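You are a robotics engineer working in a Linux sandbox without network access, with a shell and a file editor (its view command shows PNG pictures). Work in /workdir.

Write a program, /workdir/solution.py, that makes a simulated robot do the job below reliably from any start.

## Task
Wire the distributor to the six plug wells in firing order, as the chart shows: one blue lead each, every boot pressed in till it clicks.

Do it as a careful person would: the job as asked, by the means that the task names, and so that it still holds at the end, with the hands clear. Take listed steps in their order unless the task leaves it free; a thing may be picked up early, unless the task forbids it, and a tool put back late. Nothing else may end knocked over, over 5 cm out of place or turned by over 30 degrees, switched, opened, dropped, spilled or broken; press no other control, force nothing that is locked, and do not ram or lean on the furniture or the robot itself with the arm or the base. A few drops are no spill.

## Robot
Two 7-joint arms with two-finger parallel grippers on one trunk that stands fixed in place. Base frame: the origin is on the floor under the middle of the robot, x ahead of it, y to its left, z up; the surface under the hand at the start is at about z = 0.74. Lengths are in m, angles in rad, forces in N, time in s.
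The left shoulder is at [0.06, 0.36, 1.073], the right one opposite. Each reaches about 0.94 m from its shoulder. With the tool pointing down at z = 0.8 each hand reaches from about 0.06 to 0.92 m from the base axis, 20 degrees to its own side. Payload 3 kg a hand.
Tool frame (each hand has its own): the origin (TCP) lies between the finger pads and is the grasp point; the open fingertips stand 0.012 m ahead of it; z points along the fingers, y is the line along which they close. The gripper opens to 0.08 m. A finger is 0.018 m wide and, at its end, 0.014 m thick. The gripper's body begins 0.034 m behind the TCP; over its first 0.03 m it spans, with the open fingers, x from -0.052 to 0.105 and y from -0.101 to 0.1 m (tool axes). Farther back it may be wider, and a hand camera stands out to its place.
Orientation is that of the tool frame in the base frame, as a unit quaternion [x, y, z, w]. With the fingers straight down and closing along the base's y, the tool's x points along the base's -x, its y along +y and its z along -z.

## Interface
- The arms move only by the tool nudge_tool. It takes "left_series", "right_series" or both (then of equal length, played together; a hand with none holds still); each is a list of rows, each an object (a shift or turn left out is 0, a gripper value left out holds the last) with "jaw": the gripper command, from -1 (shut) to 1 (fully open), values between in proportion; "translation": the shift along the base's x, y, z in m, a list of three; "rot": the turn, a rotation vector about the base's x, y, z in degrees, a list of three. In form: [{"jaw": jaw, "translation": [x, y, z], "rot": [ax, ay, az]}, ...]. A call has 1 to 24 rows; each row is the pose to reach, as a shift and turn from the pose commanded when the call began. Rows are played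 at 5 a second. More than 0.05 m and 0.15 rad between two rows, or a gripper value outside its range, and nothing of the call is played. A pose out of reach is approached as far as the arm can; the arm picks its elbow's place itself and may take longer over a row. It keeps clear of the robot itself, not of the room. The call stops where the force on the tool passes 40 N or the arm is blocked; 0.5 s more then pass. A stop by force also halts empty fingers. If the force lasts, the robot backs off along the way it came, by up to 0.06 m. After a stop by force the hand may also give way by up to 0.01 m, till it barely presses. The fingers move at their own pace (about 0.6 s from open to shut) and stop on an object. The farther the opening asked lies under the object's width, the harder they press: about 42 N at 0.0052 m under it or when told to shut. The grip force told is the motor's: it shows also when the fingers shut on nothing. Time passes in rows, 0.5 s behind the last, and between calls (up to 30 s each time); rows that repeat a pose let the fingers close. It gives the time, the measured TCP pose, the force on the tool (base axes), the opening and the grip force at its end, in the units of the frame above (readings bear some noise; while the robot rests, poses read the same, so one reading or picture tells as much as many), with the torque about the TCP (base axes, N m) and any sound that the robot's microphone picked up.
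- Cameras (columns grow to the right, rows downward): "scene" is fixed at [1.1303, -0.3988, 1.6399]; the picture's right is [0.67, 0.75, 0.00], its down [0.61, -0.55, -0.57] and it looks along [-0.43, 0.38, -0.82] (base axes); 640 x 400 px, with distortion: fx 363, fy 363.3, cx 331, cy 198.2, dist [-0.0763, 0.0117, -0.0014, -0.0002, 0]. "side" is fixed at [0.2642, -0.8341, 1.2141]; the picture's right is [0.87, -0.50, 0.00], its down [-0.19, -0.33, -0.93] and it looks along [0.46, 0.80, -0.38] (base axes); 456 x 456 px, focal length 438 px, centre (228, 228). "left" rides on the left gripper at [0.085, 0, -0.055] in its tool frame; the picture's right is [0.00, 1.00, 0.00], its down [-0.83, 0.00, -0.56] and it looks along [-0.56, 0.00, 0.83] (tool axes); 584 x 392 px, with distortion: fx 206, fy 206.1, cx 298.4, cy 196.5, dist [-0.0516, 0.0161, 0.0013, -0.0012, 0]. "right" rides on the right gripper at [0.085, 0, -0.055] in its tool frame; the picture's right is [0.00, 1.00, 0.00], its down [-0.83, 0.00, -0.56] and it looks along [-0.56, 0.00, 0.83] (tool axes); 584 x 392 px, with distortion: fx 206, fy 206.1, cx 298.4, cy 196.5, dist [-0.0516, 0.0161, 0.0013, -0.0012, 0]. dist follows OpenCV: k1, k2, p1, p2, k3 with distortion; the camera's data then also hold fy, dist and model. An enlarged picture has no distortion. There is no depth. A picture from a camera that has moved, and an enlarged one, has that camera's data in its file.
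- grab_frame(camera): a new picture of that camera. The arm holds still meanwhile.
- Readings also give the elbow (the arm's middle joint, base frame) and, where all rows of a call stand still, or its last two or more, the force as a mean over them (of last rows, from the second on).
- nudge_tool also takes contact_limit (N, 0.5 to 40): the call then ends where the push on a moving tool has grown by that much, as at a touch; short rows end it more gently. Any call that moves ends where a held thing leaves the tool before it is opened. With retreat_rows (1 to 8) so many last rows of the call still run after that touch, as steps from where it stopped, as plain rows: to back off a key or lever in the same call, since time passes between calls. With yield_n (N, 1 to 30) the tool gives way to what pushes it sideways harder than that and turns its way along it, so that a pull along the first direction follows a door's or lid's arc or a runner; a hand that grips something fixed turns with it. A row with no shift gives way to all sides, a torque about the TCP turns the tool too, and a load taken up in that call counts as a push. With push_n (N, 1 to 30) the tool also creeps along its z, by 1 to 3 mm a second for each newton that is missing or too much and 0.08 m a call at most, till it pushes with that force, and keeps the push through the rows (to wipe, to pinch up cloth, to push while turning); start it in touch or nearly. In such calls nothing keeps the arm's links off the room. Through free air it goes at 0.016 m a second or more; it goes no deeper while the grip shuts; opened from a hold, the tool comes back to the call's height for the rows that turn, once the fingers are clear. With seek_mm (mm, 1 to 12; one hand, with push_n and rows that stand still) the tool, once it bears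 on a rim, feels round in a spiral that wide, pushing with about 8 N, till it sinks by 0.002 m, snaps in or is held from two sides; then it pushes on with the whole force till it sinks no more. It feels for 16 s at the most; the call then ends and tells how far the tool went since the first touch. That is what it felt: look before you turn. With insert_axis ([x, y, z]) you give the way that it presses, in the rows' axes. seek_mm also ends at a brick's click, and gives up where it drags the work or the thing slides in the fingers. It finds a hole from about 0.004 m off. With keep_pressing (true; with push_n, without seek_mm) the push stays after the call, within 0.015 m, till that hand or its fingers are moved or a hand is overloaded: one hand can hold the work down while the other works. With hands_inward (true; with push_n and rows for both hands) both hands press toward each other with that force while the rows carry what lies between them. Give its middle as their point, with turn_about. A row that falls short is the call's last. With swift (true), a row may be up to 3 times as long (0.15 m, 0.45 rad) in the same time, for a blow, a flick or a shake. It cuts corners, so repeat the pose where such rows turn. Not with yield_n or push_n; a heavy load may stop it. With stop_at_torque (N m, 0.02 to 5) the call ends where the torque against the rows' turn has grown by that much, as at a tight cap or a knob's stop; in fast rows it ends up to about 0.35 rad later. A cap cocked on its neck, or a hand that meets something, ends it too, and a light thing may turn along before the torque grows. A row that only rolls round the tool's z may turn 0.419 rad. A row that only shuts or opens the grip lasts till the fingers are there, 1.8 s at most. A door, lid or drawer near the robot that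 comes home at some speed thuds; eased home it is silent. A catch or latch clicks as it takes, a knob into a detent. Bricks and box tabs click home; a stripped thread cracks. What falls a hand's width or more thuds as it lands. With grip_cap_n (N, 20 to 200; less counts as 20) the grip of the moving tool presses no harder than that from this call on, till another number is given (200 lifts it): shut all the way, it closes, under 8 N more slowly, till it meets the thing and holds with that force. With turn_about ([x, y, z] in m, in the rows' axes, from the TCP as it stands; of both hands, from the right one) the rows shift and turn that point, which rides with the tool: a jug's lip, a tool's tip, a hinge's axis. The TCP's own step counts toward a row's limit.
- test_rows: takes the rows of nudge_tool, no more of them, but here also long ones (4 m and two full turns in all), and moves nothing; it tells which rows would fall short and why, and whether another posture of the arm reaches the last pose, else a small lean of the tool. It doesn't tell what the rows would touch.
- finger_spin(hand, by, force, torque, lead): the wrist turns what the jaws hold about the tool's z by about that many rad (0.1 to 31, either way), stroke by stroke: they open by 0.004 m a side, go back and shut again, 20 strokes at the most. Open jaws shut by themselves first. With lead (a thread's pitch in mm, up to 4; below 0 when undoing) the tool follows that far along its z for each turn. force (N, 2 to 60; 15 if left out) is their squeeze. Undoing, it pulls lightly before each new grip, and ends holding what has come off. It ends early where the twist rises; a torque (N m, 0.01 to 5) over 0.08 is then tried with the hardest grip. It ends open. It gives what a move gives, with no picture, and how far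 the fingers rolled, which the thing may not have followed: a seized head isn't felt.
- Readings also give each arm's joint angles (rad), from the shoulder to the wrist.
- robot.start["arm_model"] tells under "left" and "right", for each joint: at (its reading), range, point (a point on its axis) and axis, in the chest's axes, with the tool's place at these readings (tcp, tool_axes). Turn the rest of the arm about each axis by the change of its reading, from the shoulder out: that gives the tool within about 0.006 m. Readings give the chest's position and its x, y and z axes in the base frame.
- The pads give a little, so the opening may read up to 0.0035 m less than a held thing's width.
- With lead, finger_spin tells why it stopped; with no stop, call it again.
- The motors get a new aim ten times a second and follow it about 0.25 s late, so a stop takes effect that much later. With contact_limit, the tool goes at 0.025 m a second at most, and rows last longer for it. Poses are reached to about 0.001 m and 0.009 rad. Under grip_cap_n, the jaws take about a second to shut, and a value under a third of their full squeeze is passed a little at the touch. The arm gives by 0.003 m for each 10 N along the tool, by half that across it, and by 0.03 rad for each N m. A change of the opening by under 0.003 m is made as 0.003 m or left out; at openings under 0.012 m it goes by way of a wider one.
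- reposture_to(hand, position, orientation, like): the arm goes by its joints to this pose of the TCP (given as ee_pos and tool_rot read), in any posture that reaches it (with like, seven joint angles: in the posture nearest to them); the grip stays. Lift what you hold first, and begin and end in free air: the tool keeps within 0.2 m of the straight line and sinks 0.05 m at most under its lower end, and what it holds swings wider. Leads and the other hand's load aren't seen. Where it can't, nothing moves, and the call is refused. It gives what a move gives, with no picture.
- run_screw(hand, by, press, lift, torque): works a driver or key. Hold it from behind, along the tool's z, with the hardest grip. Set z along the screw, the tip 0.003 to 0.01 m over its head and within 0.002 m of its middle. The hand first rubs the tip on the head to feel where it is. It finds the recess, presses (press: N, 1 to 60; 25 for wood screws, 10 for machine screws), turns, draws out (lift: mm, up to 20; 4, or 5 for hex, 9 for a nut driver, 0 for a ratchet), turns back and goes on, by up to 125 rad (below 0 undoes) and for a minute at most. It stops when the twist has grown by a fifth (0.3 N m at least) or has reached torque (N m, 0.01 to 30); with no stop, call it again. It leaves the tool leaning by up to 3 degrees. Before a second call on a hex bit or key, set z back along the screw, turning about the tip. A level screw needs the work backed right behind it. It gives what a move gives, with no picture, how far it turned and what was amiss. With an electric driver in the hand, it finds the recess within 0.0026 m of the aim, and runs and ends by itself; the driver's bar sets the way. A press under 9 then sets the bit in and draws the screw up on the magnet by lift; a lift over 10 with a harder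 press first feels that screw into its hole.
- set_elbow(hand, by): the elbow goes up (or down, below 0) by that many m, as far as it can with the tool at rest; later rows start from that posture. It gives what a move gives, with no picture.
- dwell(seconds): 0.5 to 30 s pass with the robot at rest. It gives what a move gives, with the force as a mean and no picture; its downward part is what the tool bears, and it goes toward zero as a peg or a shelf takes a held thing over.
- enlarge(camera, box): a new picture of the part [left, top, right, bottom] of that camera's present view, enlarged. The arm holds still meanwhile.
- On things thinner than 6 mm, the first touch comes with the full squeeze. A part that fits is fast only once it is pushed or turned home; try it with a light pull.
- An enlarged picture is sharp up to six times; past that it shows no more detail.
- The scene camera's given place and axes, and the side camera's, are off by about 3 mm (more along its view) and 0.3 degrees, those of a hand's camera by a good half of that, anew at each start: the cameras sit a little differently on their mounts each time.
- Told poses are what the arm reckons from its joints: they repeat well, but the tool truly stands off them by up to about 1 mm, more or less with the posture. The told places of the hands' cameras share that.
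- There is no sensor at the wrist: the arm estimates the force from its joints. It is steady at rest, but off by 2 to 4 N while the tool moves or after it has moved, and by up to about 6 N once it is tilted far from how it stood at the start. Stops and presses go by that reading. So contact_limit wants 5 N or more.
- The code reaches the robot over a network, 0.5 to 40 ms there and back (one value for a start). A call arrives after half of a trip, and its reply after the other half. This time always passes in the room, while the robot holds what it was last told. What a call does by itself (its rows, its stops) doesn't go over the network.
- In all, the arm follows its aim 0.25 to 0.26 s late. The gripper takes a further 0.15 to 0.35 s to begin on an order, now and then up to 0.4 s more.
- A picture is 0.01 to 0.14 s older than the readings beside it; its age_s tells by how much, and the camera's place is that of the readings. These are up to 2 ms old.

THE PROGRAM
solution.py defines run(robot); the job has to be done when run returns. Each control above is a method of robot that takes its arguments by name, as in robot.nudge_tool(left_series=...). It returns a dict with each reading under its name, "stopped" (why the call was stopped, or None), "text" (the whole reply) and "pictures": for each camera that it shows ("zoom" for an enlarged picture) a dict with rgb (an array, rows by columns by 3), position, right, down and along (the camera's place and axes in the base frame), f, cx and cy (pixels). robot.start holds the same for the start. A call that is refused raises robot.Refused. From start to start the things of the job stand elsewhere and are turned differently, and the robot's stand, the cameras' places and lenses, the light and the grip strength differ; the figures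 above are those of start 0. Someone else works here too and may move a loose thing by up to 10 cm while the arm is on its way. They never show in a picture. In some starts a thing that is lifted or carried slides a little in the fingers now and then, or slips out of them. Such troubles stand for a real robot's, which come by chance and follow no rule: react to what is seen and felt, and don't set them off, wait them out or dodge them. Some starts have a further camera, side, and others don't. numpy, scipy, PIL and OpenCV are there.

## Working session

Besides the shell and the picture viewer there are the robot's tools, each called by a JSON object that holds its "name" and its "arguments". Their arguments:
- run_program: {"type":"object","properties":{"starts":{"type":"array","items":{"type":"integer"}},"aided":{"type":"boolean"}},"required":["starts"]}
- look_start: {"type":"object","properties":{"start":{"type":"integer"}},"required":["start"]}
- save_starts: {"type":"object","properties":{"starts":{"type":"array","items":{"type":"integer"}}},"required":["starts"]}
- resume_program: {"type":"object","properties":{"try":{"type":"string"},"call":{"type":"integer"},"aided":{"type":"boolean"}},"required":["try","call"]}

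Start 0 reads:
time_s: 0.0
left_ee_pos: [0.5978, 0.262, 1.1173]
left_tool_rot: [0.0, 1.0, 0.0, 0.0]
left_contact_force: [0.0, 0.0, 0.0]
left_ft_torque: [0.0, 0.0, 0.0]
left_opening: 0.0799
left_finger_force: 0.1
left_joint angles: [0.134, -0.035, 0.045, 1.99, 0.002, 1.187, 0.178]
left_elbow: [0.1301, 0.3471, 1.3919]
right_ee_pos: [0.5717, -0.3424, 1.0275]
right_tool_rot: [0.0, 1.0, 0.0, 0.0]
right_contact_force: [0.0, 0.0, 0.0]
right_ft_torque: [0.0, 0.0, 0.0]
right_opening: 0.0799
right_finger_force: 0.0
right_joint angles: [0.035, -0.056, -0.002, 2.255, 0.0, 0.944, 0.035]
right_elbow: [0.1249, -0.358, 1.393]
chest position: [-0.0002, 0.0001, 1.073]
chest axes: [[1.0, 0.0, 0.0], [0.0, 1.0, 0.0], [0.0, 0.0, 1.0]]
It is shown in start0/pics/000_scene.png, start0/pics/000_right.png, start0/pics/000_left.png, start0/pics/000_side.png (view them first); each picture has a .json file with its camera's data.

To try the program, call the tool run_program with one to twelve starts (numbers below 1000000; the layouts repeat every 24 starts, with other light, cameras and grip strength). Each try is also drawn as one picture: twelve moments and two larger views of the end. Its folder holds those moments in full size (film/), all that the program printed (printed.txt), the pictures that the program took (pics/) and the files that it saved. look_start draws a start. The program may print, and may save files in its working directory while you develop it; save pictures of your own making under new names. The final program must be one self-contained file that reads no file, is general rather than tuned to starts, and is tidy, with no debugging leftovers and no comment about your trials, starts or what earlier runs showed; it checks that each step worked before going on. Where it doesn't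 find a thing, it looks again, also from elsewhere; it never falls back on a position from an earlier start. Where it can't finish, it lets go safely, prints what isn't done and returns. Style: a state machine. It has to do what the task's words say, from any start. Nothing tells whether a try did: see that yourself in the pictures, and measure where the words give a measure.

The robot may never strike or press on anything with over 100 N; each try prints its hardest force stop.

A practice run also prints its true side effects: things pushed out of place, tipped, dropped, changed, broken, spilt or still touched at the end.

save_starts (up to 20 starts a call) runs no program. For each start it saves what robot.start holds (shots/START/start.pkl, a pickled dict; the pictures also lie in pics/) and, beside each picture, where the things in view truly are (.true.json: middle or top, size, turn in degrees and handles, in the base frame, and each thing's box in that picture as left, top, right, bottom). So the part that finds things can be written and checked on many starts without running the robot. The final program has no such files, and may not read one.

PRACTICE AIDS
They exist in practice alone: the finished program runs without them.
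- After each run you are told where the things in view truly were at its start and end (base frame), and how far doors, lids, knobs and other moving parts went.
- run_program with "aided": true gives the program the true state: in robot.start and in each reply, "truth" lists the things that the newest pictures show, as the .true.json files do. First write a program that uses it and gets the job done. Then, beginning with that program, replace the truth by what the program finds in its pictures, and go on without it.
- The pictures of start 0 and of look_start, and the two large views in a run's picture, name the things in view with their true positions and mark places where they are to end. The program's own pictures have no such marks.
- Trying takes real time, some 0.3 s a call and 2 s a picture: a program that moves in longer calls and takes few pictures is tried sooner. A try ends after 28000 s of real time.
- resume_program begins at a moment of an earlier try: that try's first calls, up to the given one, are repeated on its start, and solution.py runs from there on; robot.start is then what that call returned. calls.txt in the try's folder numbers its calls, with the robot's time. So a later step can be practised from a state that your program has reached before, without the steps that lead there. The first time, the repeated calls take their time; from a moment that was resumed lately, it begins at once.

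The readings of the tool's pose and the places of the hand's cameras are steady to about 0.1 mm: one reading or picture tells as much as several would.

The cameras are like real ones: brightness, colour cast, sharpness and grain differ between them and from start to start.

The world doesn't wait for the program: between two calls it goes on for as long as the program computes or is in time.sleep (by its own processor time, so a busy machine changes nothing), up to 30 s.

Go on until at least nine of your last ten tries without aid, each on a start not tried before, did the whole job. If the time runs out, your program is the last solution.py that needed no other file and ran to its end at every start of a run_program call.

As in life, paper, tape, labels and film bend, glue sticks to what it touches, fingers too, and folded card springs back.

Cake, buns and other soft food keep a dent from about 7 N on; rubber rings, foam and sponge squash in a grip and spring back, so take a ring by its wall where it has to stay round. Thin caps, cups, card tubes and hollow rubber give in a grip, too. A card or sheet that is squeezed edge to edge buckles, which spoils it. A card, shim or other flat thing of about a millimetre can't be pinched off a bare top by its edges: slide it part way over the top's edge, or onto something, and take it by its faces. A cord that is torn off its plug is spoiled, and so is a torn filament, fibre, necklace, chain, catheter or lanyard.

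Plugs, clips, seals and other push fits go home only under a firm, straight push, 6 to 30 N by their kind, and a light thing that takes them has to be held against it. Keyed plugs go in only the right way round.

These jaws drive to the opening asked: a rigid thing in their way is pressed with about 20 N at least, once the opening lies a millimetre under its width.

```bash
cd /workdir; ls -laR . | head -60; nproc; free -g; python3 -c "import cv2, scipy, numpy; print(cv2.__version__, scipy.__version__, numpy.__version__)"
```

```text
.:
total 16
drwxr-xr-x  4 agent agent 4096 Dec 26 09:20 .
drwxr-xr-x 22 root  root  4096 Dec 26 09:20 ..
drwxr-xr-x  2 agent agent 4096 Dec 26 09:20 pics
drwxr-xr-x  3 agent agent 4096 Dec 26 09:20 start0

./pics:
total 8
drwxr-xr-x 2 agent agent 4096 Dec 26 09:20 .
drwxr-xr-x 4 agent agent 4096 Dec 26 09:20 ..

./start0:
total 12
drwxr-xr-x 3 agent agent 4096 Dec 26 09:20 .
drwxr-xr-x 4 agent agent 4096 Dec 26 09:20 ..
drwxr-xr-x 2 agent agent 4096 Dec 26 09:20 pics

./start0/pics:
total 1384
drwxr-xr-x 2 agent agent   4096 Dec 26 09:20 .
drwxr-xr-x 3 agent agent   4096 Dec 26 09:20 ..
-rw-r--r-- 1 agent agent    274 Jan  1  1970 000_left.json
-rw-r--r-- 1 agent agent 341651 Jan  1  1970 000_left.png
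-rw-r--r-- 1 agent agent    276 Jan  1  1970 000_right.json
-rw-r--r-- 1 agent agent 283189 Jan  1  1970 000_right.png
-rw-r--r-- 1 agent agent    278 Jan  1  1970 000_scene.json
-rw-r--r-- 1 agent agent 380363 Jan  1  1970 000_scene.png
-rw-r--r-- 1 agent agent    199 Jan  1  1970 000_side.json
-rw-r--r-- 1 agent agent 379308 Jan  1  1970 000_side.png
2
               total        used        free      shared  buff/cache   available
Mem:               3           0           3           0           0           3
Swap:              0           0           0
4.12.0 1.16.1 2.3.5
```

View /workdir/start0/pics/000_scene.png

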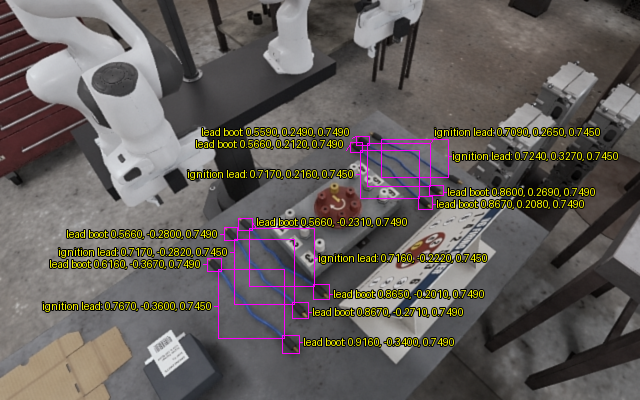

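View /workdir/start0/pics/000_right.png

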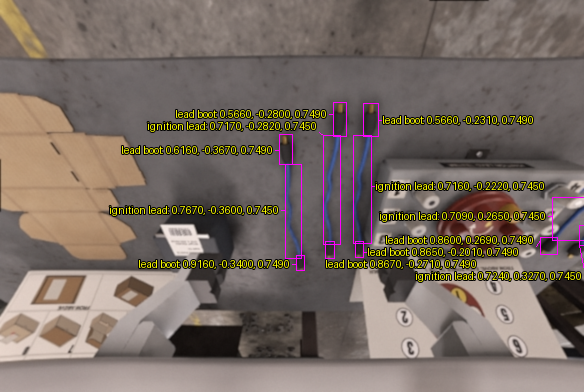

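View /workdir/start0/pics/000_left.png

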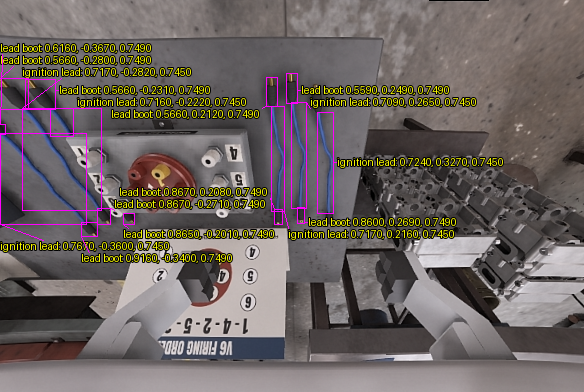

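View /workdir/start0/pics/000_side.png

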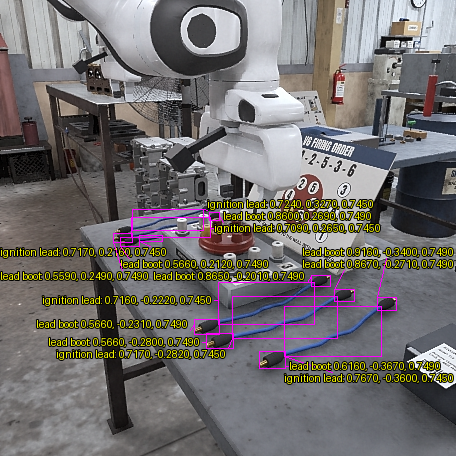

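{"name": "save_starts", "arguments": {"starts": [0,1,2,3,4,5,6,7,8,9,10,11]}}

```text
shots/0: start.pkl, pics/000_scene.true.json, pics/000_right.true.json, pics/000_left.true.json, pics/000_side.true.json
shots/1: start.pkl, pics/000_scene.true.json, pics/000_right.true.json, pics/000_left.true.json, pics/000_side.true.json
shots/2: start.pkl, pics/000_scene.true.json, pics/000_right.true.json, pics/000_left.true.json, pics/000_side.true.json
shots/3: start.pkl, pics/000_scene.true.json, pics/000_right.true.json, pics/000_left.true.json, pics/000_side.true.json
shots/4: start.pkl, pics/000_scene.true.json, pics/000_right.true.json, pics/000_left.true.json, pics/000_side.true.json
shots/5: start.pkl, pics/000_scene.true.json, pics/000_right.true.json, pics/000_left.true.json, pics/000_side.true.json
shots/6: start.pkl, pics/000_scene.true.json, pics/000_right.true.json, pics/000_left.true.json, pics/000_side.true.json
shots/7: start.pkl, pics/000_scene.true.json, pics/000_right.true.json, pics/000_left.true.json, pics/000_side.true.json
shots/8: start.pkl, pics/000_scene.true.json, pics/000_right.true.json, pics/000_left.true.json, pics/000_side.true.json
shots/9: start.pkl, pics/000_scene.true.json, pics/000_right.true.json, pics/000_left.true.json, pics/000_side.true.json
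shots/10: start.pkl, pics/000_scene.true.json, pics/000_right.true.json, pics/000_left.true.json, pics/000_side.true.json
shots/11: start.pkl, pics/000_scene.true.json, pics/000_right.true.json, pics/000_left.true.json, pics/000_side.true.json
```

```bash
cd /workdir; cat start0/pics/*.json; ls -R shots | head -40
```

```text
{"position": [0.5135, 0.2617, 1.1719], "right": [0.0008, 1.0, -0.0005], "down": [0.8265, -0.0004, 0.563], "along": [0.563, -0.0008, -0.8265], "f": 206.0, "cx": 298.4, "cy": 196.5, "fy": 206.1, "dist": [-0.0516, 0.0161, 0.0013, -0.0012, 0], "model": "radial", "age_s": 0.037}{"position": [0.4869, -0.3434, 1.0823], "right": [0.0004, 1.0, 0.0001], "down": [0.8268, -0.0004, 0.5624], "along": [0.5624, -0.0001, -0.8268], "f": 206.0, "cx": 298.4, "cy": 196.5, "fy": 206.1, "dist": [-0.0516, 0.0161, 0.0013, -0.0012, 0], "model": "radial", "age_s": 0.024}{"position": [1.1303, -0.3988, 1.6399], "right": [0.6658, 0.7462, 0.0], "down": [0.6113, -0.5455, -0.5733], "along": [-0.4278, 0.3817, -0.8193], "f": 363.0, "cx": 331.0, "cy": 198.2, "fy": 363.3, "dist": [-0.0763, 0.0117, -0.0014, -0.0002, 0], "model": "radial", "age_s": 0.036}{"position": [0.2642, -0.8341, 1.2141], "right": [0.8656, -0.5007, 0.0], "down": [-0.1894, -0.3273, -0.9257], "along": [0.4636, 0.8013, -0.3781], "f": 438.0, "cx": 228.0, "cy": 228.0, "age_s": 0.024}shots:
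0
1
10
11
2
3
4
5
6
7
8
9

shots/0:
pics
start.pkl

shots/0/pics:
000_left.json
000_left.png
000_left.true.json
000_right.json
000_right.png
000_right.true.json
000_scene.json
000_scene.png
000_scene.true.json
000_side.json
000_side.png
000_side.true.json

shots/1:
pics
start.pkl

shots/1/pics:
000_left.json
000_left.png
000_left.true.json
```

```bash
cd /workdir; python3 -c "
import json,pickle
for c in ['scene','left']:
    d=json.load(open(f'shots/0/pics/000_{c}.true.json'))
    print(c); 
    for t in (d if isinstance(d,list) else d.get('things',d)): print(t)
s=pickle.load(open('shots/0/start.pkl','rb'))
for k,v in s.items():
    if k!='pictures': print(k, v)
for k,v in s['pictures'].items(): print(k, {a:(b if a!='rgb' else b.shape) for a,b in v.items()})
"
```

```text
scene
{'name': 'ignition lead', 'centre': [0.716, -0.222, 0.745], 'corners': [[0.843, -0.203, 0.749], [0.588, -0.229, 0.749], [0.588, -0.229, 0.749], [0.843, -0.203, 0.749]], 'top_z': 0.749, 'box': [249, 228, 314, 286]}
{'name': 'lead boot', 'centre': [0.566, -0.231, 0.749], 'size': [0.018, 0.018, 0.049], 'yaw': -84.0, 'tilt': 90, 'foot_top_z': [0.74, 0.758], 'box': [238, 218, 252, 230]}
{'name': 'lead boot', 'centre': [0.865, -0.201, 0.749], 'size': [0.018, 0.018, 0.049], 'yaw': -84.0, 'tilt': 90, 'foot_top_z': [0.74, 0.758], 'box': [313, 284, 329, 299]}
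{'name': 'ignition lead', 'centre': [0.717, -0.282, 0.745], 'corners': [[0.845, -0.272, 0.749], [0.589, -0.28, 0.749], [0.589, -0.28, 0.749], [0.845, -0.272, 0.749]], 'top_z': 0.749, 'box': [234, 239, 294, 304]}
{'name': 'lead boot', 'centre': [0.566, -0.28, 0.749], 'size': [0.018, 0.018, 0.049], 'yaw': -88.0, 'tilt': 90, 'foot_top_z': [0.74, 0.758], 'box': [224, 227, 237, 240]}
{'name': 'lead boot', 'centre': [0.867, -0.271, 0.749], 'size': [0.018, 0.018, 0.049], 'yaw': -88.0, 'tilt': 90, 'foot_top_z': [0.74, 0.758], 'box': [292, 302, 308, 318]}
{'name': 'ignition lead', 'centre': [0.767, -0.36, 0.745], 'corners': [[0.893, -0.342, 0.749], [0.638, -0.365, 0.749], [0.638, -0.365, 0.749], [0.893, -0.342, 0.749]], 'top_z': 0.749, 'box': [218, 269, 284, 338]}
{'name': 'lead boot', 'centre': [0.616, -0.367, 0.749], 'size': [0.018, 0.018, 0.049], 'yaw': -85.0, 'tilt': 90, 'foot_top_z': [0.74, 0.758], 'box': [207, 258, 221, 271]}
{'name': 'lead boot', 'centre': [0.916, -0.34, 0.749], 'size': [0.018, 0.018, 0.049], 'yaw': -85.0, 'tilt': 90, 'foot_top_z': [0.74, 0.758], 'box': [282, 335, 299, 353]}
{'name': 'ignition lead', 'centre': [0.717, 0.216, 0.745], 'corners': [[0.845, 0.208, 0.749], [0.589, 0.212, 0.749], [0.589, 0.212, 0.749], [0.845, 0.208, 0.749]], 'top_z': 0.749, 'box': [360, 150, 419, 198]}
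{'name': 'lead boot', 'centre': [0.566, 0.212, 0.749], 'size': [0.018, 0.018, 0.049], 'yaw': -91.0, 'tilt': 90, 'foot_top_z': [0.74, 0.758], 'box': [350, 142, 362, 152]}
{'name': 'lead boot', 'centre': [0.867, 0.208, 0.749], 'size': [0.018, 0.018, 0.049], 'yaw': -91.0, 'tilt': 90, 'foot_top_z': [0.74, 0.758], 'box': [418, 196, 432, 209]}
{'name': 'ignition lead', 'centre': [0.709, 0.265, 0.745], 'corners': [[0.837, 0.267, 0.749], [0.582, 0.25, 0.749], [0.582, 0.25, 0.749], [0.837, 0.267, 0.749]], 'top_z': 0.749, 'box': [367, 143, 430, 186]}
{'name': 'lead boot', 'centre': [0.559, 0.249, 0.749], 'size': [0.018, 0.018, 0.049], 'yaw': -86.0, 'tilt': 90, 'foot_top_z': [0.74, 0.758], 'box': [356, 136, 369, 145]}
{'name': 'lead boot', 'centre': [0.86, 0.269, 0.749], 'size': [0.018, 0.018, 0.049], 'yaw': -86.0, 'tilt': 90, 'foot_top_z': [0.74, 0.758], 'box': [429, 185, 443, 195]}
{'name': 'ignition lead', 'centre': [0.724, 0.327, 0.745], 'corners': [[0.852, 0.342, 0.749], [0.599, 0.3, 0.749], [0.599, 0.3, 0.749], [0.852, 0.342, 0.749]], 'top_z': 0.749, 'box': [381, 139, 448, 177]}
left
{'name': 'ignition lead', 'centre': [0.716, -0.222, 0.745], 'corners': [[0.843, -0.203, 0.749], [0.588, -0.229, 0.749], [0.588, -0.229, 0.749], [0.843, -0.203, 0.749]], 'top_z': 0.749, 'box': [50, 108, 73, 136]}
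{'name': 'lead boot', 'centre': [0.566, -0.231, 0.749], 'size': [0.018, 0.018, 0.049], 'yaw': -84.0, 'tilt': 90, 'foot_top_z': [0.74, 0.758], 'box': [25, 79, 55, 109]}
{'name': 'lead boot', 'centre': [0.865, -0.201, 0.749], 'size': [0.018, 0.018, 0.049], 'yaw': -84.0, 'tilt': 90, 'foot_top_z': [0.74, 0.758], 'box': [123, 213, 134, 224]}
{'name': 'ignition lead', 'centre': [0.717, -0.282, 0.745], 'corners': [[0.845, -0.272, 0.749], [0.589, -0.28, 0.749], [0.589, -0.28, 0.749], [0.845, -0.272, 0.749]], 'top_z': 0.749, 'box': [22, 108, 101, 210]}
{'name': 'lead boot', 'centre': [0.566, -0.28, 0.749], 'size': [0.018, 0.018, 0.049], 'yaw': -88.0, 'tilt': 90, 'foot_top_z': [0.74, 0.758], 'box': [-2, 78, 28, 109]}
{'name': 'lead boot', 'centre': [0.867, -0.271, 0.749], 'size': [0.018, 0.018, 0.049], 'yaw': -88.0, 'tilt': 90, 'foot_top_z': [0.74, 0.758], 'box': [97, 208, 110, 224]}
{'name': 'ignition lead', 'centre': [0.767, -0.36, 0.745], 'corners': [[0.893, -0.342, 0.749], [0.638, -0.365, 0.749], [0.638, -0.365, 0.749], [0.893, -0.342, 0.749]], 'top_z': 0.749, 'box': [0, 133, 86, 224]}
{'name': 'lead boot', 'centre': [0.616, -0.367, 0.749], 'size': [0.018, 0.018, 0.049], 'yaw': -85.0, 'tilt': 90, 'foot_top_z': [0.74, 0.758], 'box': [-1, 124, 5, 134]}
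{'name': 'lead boot', 'centre': [0.916, -0.34, 0.749], 'size': [0.018, 0.018, 0.049], 'yaw': -85.0, 'tilt': 90, 'foot_top_z': [0.74, 0.758], 'box': [81, 222, 97, 236]}
{'name': 'ignition lead', 'centre': [0.717, 0.216, 0.745], 'corners': [[0.845, 0.208, 0.749], [0.589, 0.212, 0.749], [0.589, 0.212, 0.749], [0.845, 0.208, 0.749]], 'top_z': 0.749, 'box': [271, 106, 284, 211]}
{'name': 'lead boot', 'centre': [0.566, 0.212, 0.749], 'size': [0.018, 0.018, 0.049], 'yaw': -91.0, 'tilt': 90, 'foot_top_z': [0.74, 0.758], 'box': [266, 77, 277, 106]}
{'name': 'lead boot', 'centre': [0.867, 0.208, 0.749], 'size': [0.018, 0.018, 0.049], 'yaw': -91.0, 'tilt': 90, 'foot_top_z': [0.74, 0.758], 'box': [274, 209, 282, 224]}
{'name': 'ignition lead', 'centre': [0.709, 0.265, 0.745], 'corners': [[0.837, 0.267, 0.749], [0.582, 0.25, 0.749], [0.582, 0.25, 0.749], [0.837, 0.267, 0.749]], 'top_z': 0.749, 'box': [291, 102, 306, 208]}
{'name': 'lead boot', 'centre': [0.559, 0.249, 0.749], 'size': [0.018, 0.018, 0.049], 'yaw': -86.0, 'tilt': 90, 'foot_top_z': [0.74, 0.758], 'box': [286, 73, 297, 103]}
{'name': 'lead boot', 'centre': [0.86, 0.269, 0.749], 'size': [0.018, 0.018, 0.049], 'yaw': -86.0, 'tilt': 90, 'foot_top_z': [0.74, 0.758], 'box': [297, 207, 304, 223]}
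{'name': 'ignition lead', 'centre': [0.724, 0.327, 0.745], 'corners': [[0.852, 0.342, 0.749], [0.599, 0.3, 0.749], [0.599, 0.3, 0.749], [0.852, 0.342, 0.749]], 'top_z': 0.749, 'box': [317, 112, 333, 213]}
stopped None
text time_s: 0.0
left_ee_pos: [0.5978, 0.262, 1.1173]
left_tool_rot: [0.0, 1.0, 0.0, 0.0]
left_contact_force: [0.0, 0.0, 0.0]
left_ft_torque: [0.0, 0.0, 0.0]
left_opening: 0.0799
left_finger_force: 0.1
left_joint angles: [0.134, -0.035, 0.045, 1.99, 0.002, 1.187, 0.178]
left_elbow: [0.1301, 0.3471, 1.3919]
right_ee_pos: [0.5717, -0.3424, 1.0275]
right_tool_rot: [0.0, 1.0, 0.0, 0.0]
right_contact_force: [0.0, 0.0, 0.0]
right_ft_torque: [0.0, 0.0, 0.0]
right_opening: 0.0799
right_finger_force: 0.0
right_joint angles: [0.035, -0.056, -0.002, 2.255, 0.0, 0.944, 0.035]
right_elbow: [0.1249, -0.358, 1.393]
chest position: [-0.0002, 0.0001, 1.073]
chest axes: [[1.0, 0.0, 0.0], [0.0, 1.0, 0.0], [0.0, 0.0, 1.0]]
time_s 0.0
left_ee_pos [0.5978, 0.262, 1.1173]
left_tool_rot [0.0, 1.0, 0.0, 0.0]
left_contact_force [0.0, 0.0, 0.0]
left_ft_torque [0.0, 0.0, 0.0]
left_opening 0.0799
left_finger_force 0.1
left_joint angles [0.134, -0.035, 0.045, 1.99, 0.002, 1.187, 0.178]
left_elbow [0.1301, 0.3471, 1.3919]
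right_ee_pos [0.5717, -0.3424, 1.0275]
right_tool_rot [0.0, 1.0, 0.0, 0.0]
right_contact_force [0.0, 0.0, 0.0]
right_ft_torque [0.0, 0.0, 0.0]
right_opening 0.0799
right_finger_force 0.0
right_joint angles [0.035, -0.056, -0.002, 2.255, 0.0, 0.944, 0.035]
right_elbow [0.1249, -0.358, 1.393]
chest position [-0.0002, 0.0001, 1.073]
chest axes [[1.0, 0.0, 0.0], [0.0, 1.0, 0.0], [0.0, 0.0, 1.0]]
arm_model {'left': {'at': [0.13474, -0.03438, 0.04468, 1.9895, 0.00209, 1.18613, 0.17802], 'range': [[-2.86234, 2.86234], [-1.72788, 1.72788], [-2.86234, 2.86234], [0.10472, 3.03687], [-2.86234, 2.86234], [-0.57596, 3.12414], [-3.64774, 2.07694]], 'point': [[0.06, 0.36, 0.0], [0.06, 0.36, 0.0], [0.0493, 0.3615, 0.3158], [0.1304, 0.3467, 0.3186], [0.5111, 0.2779, 0.2511], [0.5111, 0.2779, 0.2511], [0.5977, 0.2622, 0.1441]], 'axis': [[0.0, 0.0, -1.0], [0.1343, 0.9909, 0.0], [0.034, -0.0046, -0.9994], [0.1783, 0.984, 0.0015], [-0.9122, 0.1647, 0.3751], [0.1775, 0.9841, -0.0004], [-0.0002, 0.0005, 1.0]], 'slides': [False, False, False, False, False, False, False], 'tcp': [0.5978, 0.2621, 0.0441], 'tool_axes': [[-1.0, 0.0006, -0.0002], [0.0006, 1.0, -0.0005], [0.0002, -0.0005, -1.0]]}, 'right': {'at': [0.03543, -0.05585, -0.00105, 2.25409, 0.0, 0.94352, 0.03473], 'range': [[-2.86234, 2.86234], [-1.72788, 1.72788], [-2.86234, 2.86234], [0.10472, 3.03687], [-2.86234, 2.86234], [-0.57596, 3.12414], [-3.64774, 2.07694]], 'point': [[0.06, -0.36, 0.0], [0.06, -0.36, 0.0], [0.0424, -0.3606, 0.3155], [0.1247, -0.3578, 0.3201], [0.4838, -0.3454, 0.1614], [0.4838, -0.3454, 0.1614], [0.5717, -0.3424, 0.0544]], 'axis': [[0.0, 0.0, 1.0], [-0.0354, 0.9994, 0.0], [-0.0557, -0.002, 0.9984], [-0.0345, 0.9994, 0.0001], [0.809, 0.0279, -0.5872], [-0.0345, 0.9994, 0.0], [-0.0003, 0.0, -1.0]], 'slides': [False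, False, False, False, False, False, False], 'tcp': [0.5717, -0.3424, -0.0456], 'tool_axes': [[-1.0, 0.0002, 0.0003], [0.0002, 1.0, 0.0], [-0.0003, 0.0, -1.0]]}}
scene {'position': array([ 1.1303, -0.3988,  1.6399]), 'right': array([0.6658, 0.7462, 0.    ]), 'down': array([ 0.6113, -0.5455, -0.5733]), 'along': array([-0.4278,  0.3817, -0.8193]), 'f': 363.0, 'cx': 331.0, 'cy': 198.2, 'fy': 363.3, 'dist': array([-0.0763,  0.0117, -0.0014, -0.0002,  0.    ]), 'model': 'radial', 'age_s': 0.036, 'rgb': (400, 640, 3)}
right {'position': array([ 0.4869, -0.3434,  1.0823]), 'right': array([4.e-04, 1.e+00, 1.e-04]), 'down': array([ 8.268e-01, -4.000e-04,  5.624e-01]), 'along': array([ 5.624e-01, -1.000e-04, -8.268e-01]), 'f': 206.0, 'cx': 298.4, 'cy': 196.5, 'fy': 206.1, 'dist': array([-0.0516,  0.0161,  0.0013, -0.0012,  0.    ]), 'model': 'radial', 'age_s': 0.024, 'rgb': (392, 584, 3)}
left {'position': array([0.5135, 0.2617, 1.1719]), 'right': array([ 8.e-04,  1.e+00, -5.e-04]), 'down': array([ 8.265e-01, -4.000e-04,  5.630e-01]), 'along': array([ 5.630e-01, -8.000e-04, -8.265e-01]), 'f': 206.0, 'cx': 298.4, 'cy': 196.5, 'fy': 206.1, 'dist': array([-0.0516,  0.0161,  0.0013, -0.0012,  0.    ]), 'model': 'radial', 'age_s': 0.037, 'rgb': (392, 584, 3)}
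side {'position': array([ 0.2642, -0.8341,  1.2141]), 'right': array([ 0.8656, -0.5007,  0.    ]), 'down': array([-0.1894, -0.3273, -0.9257]), 'along': array([ 0.4636,  0.8013, -0.3781]), 'f': 438.0, 'cx': 228.0, 'cy': 228.0, 'age_s': 0.024, 'rgb': (456, 456, 3)}
```

```bash
cd /workdir; mkdir -p v; python3 -c "
import cv2, numpy as np
ims=[cv2.imread(f'shots/{i}/pics/000_scene.png') for i in range(12)]
ims=[cv2.resize(im[80:400,140:600],None,fx=1.4,fy=1.4,interpolation=cv2.INTER_CUBIC) for im in ims]
cv2.imwrite('v/a.png',np.vstack([np.hstack(ims[i*3:i*3+3]) for i in range(4)]))
im=cv2.imread('shots/0/pics/000_left.png'); cv2.imwrite('v/b.png',cv2.resize(im,None,fx=3,fy=3,interpolation=cv2.INTER_CUBIC))
im=cv2.imread('shots/0/pics/000_side.png'); cv2.imwrite('v/c.png',cv2.resize(im[100:400,80:456],None,fx=4,fy=4,interpolation=cv2.INTER_CUBIC))
"
```

```text
(no output)
```

View /workdir/v/a.png

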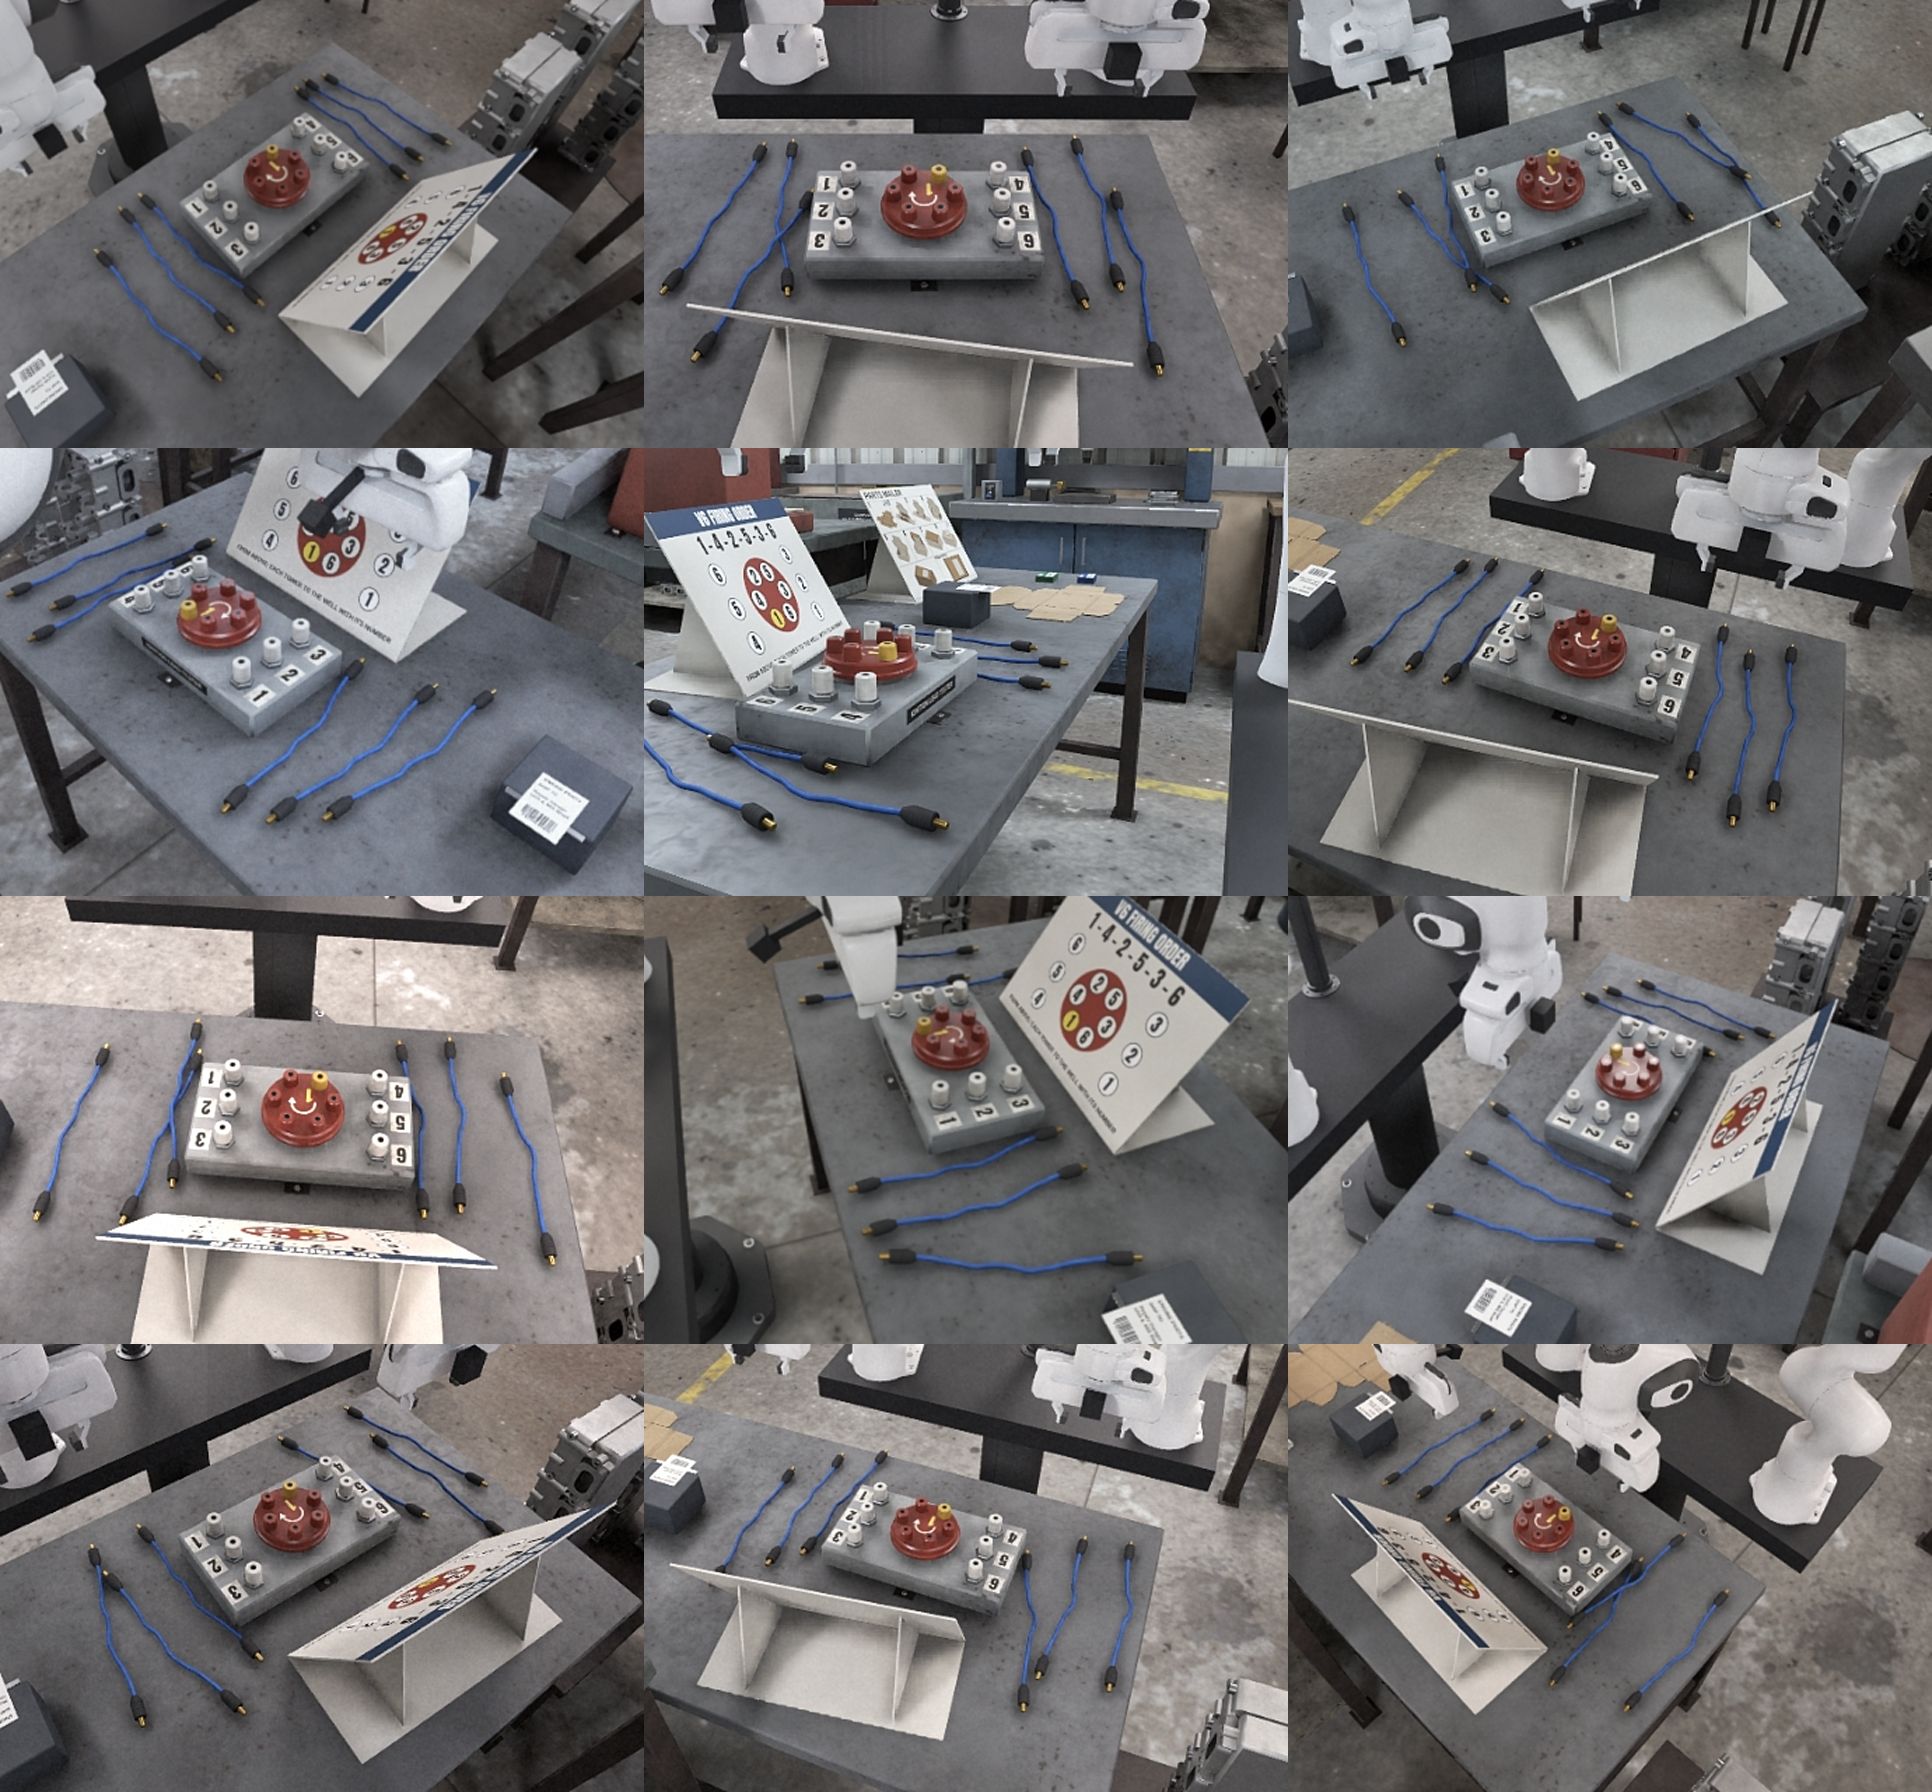

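View /workdir/v/b.png

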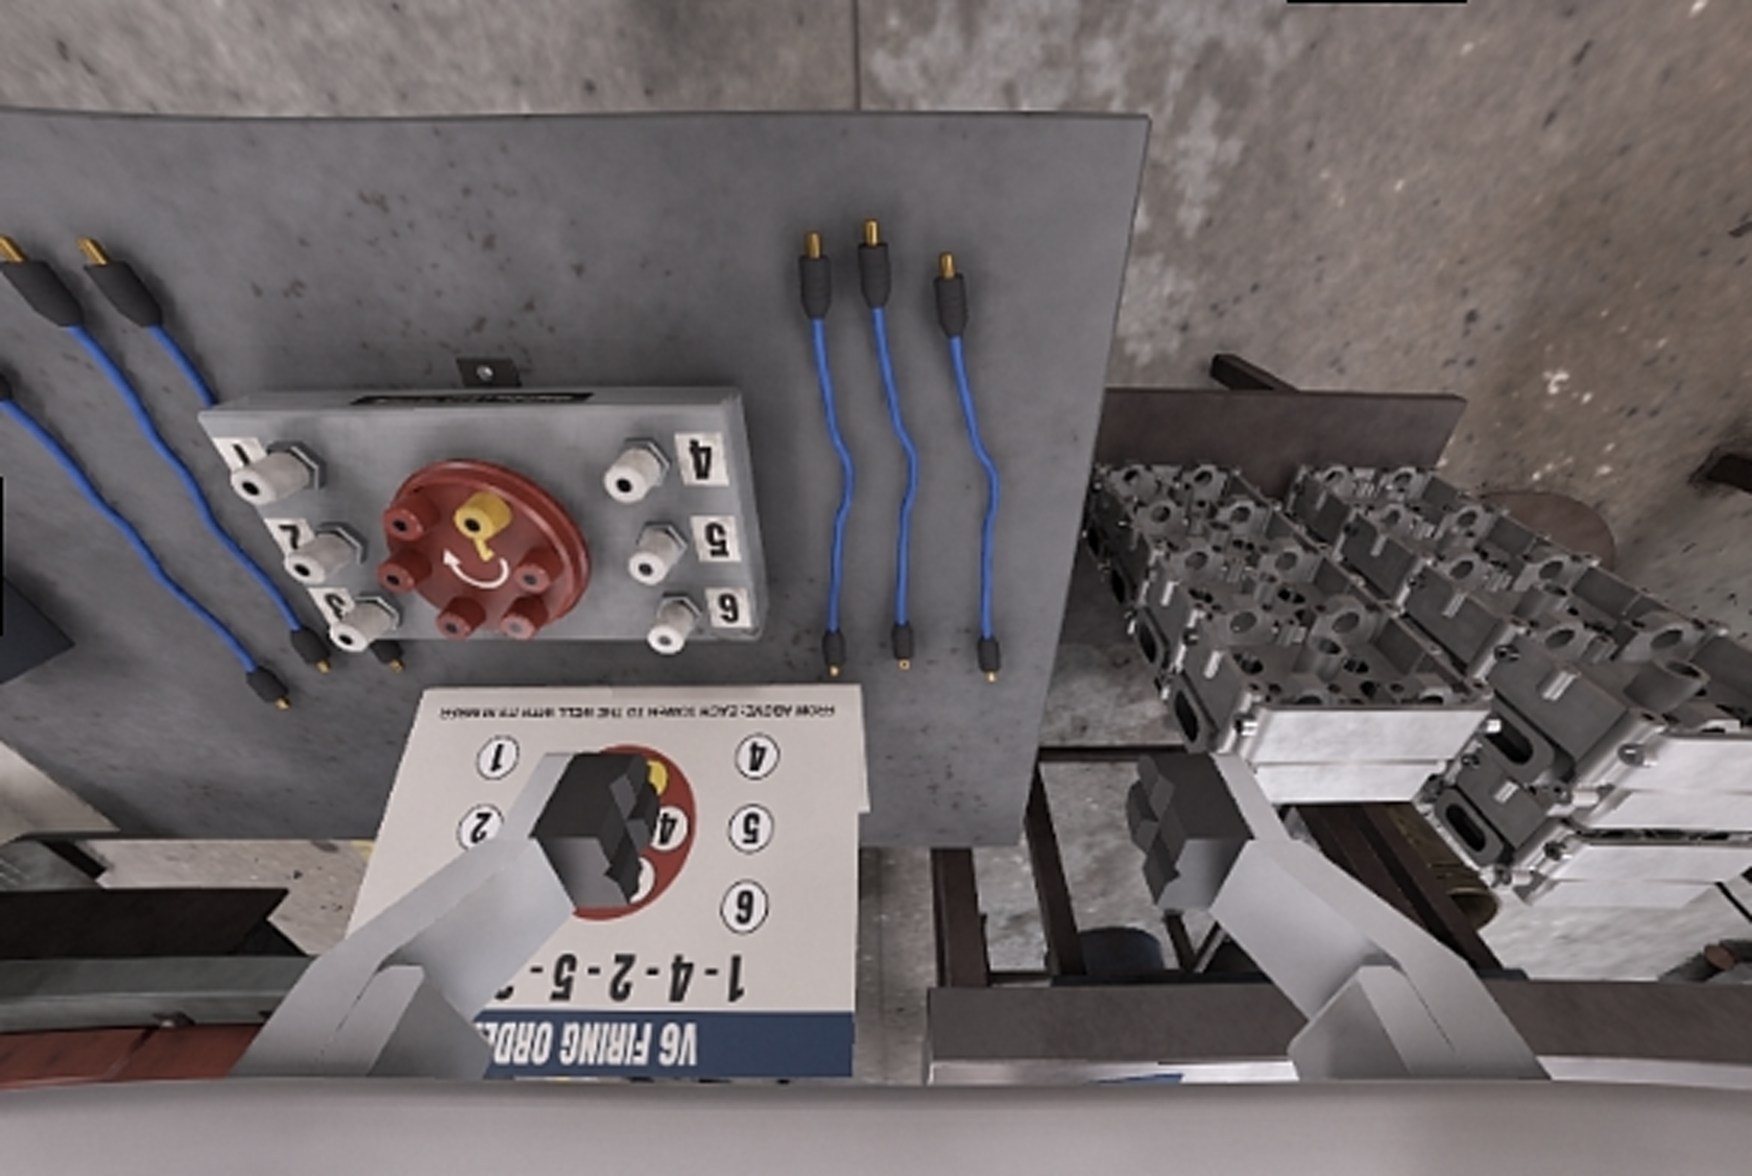

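View /workdir/v/c.png

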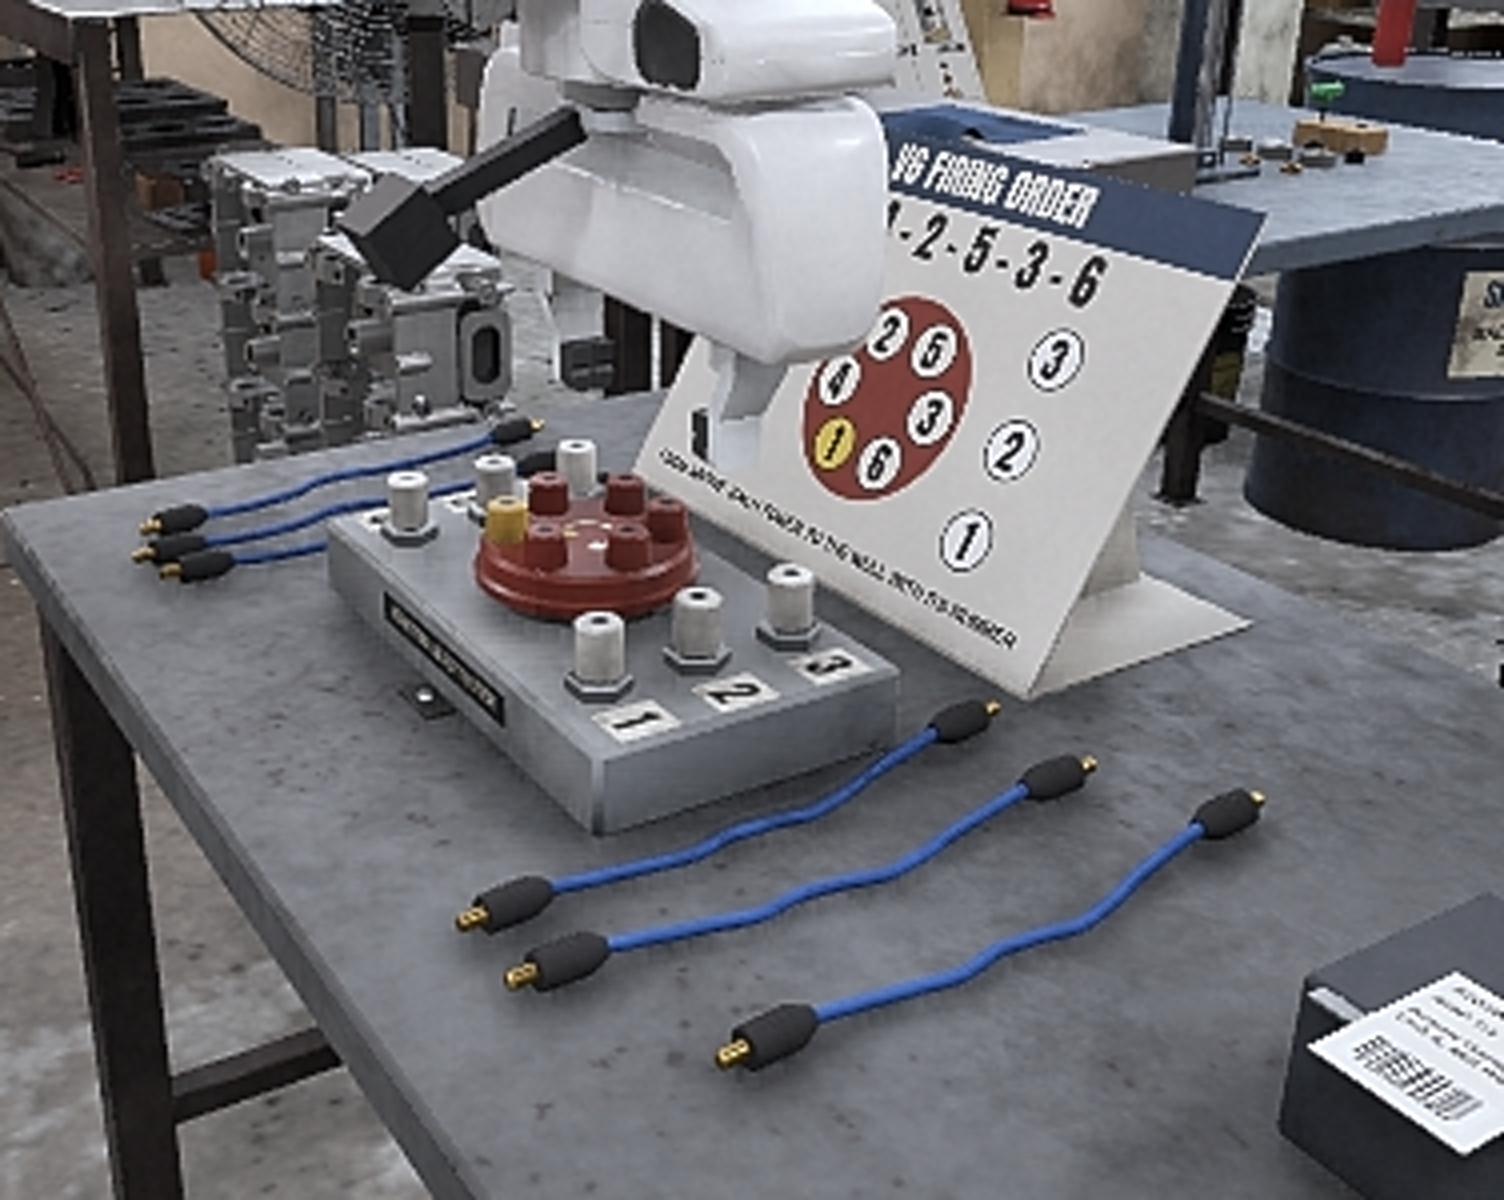

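{"name": "save_starts", "arguments": {"starts": [12,13,14,15,16,17,18,19,20,21,22,23]}}

```text
shots/12: start.pkl, pics/000_scene.true.json, pics/000_right.true.json, pics/000_left.true.json, pics/000_side.true.json
shots/13: start.pkl, pics/000_scene.true.json, pics/000_right.true.json, pics/000_left.true.json, pics/000_side.true.json
shots/14: start.pkl, pics/000_scene.true.json, pics/000_right.true.json, pics/000_left.true.json, pics/000_side.true.json
shots/15: start.pkl, pics/000_scene.true.json, pics/000_right.true.json, pics/000_left.true.json, pics/000_side.true.json
shots/16: start.pkl, pics/000_scene.true.json, pics/000_right.true.json, pics/000_left.true.json, pics/000_side.true.json
shots/17: start.pkl, pics/000_scene.true.json, pics/000_right.true.json, pics/000_left.true.json, pics/000_side.true.json
shots/18: start.pkl, pics/000_scene.true.json, pics/000_right.true.json, pics/000_left.true.json, pics/000_side.true.json
shots/19: start.pkl, pics/000_scene.true.json, pics/000_right.true.json, pics/000_left.true.json, pics/000_side.true.json
shots/20: start.pkl, pics/000_scene.true.json, pics/000_right.true.json, pics/000_left.true.json, pics/000_side.true.json
shots/21: start.pkl, pics/000_scene.true.json, pics/000_right.true.json, pics/000_left.true.json, pics/000_side.true.json
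shots/22: start.pkl, pics/000_scene.true.json, pics/000_right.true.json, pics/000_left.true.json, pics/000_side.true.json
shots/23: start.pkl, pics/000_scene.true.json, pics/000_right.true.json, pics/000_left.true.json, pics/000_side.true.json
```

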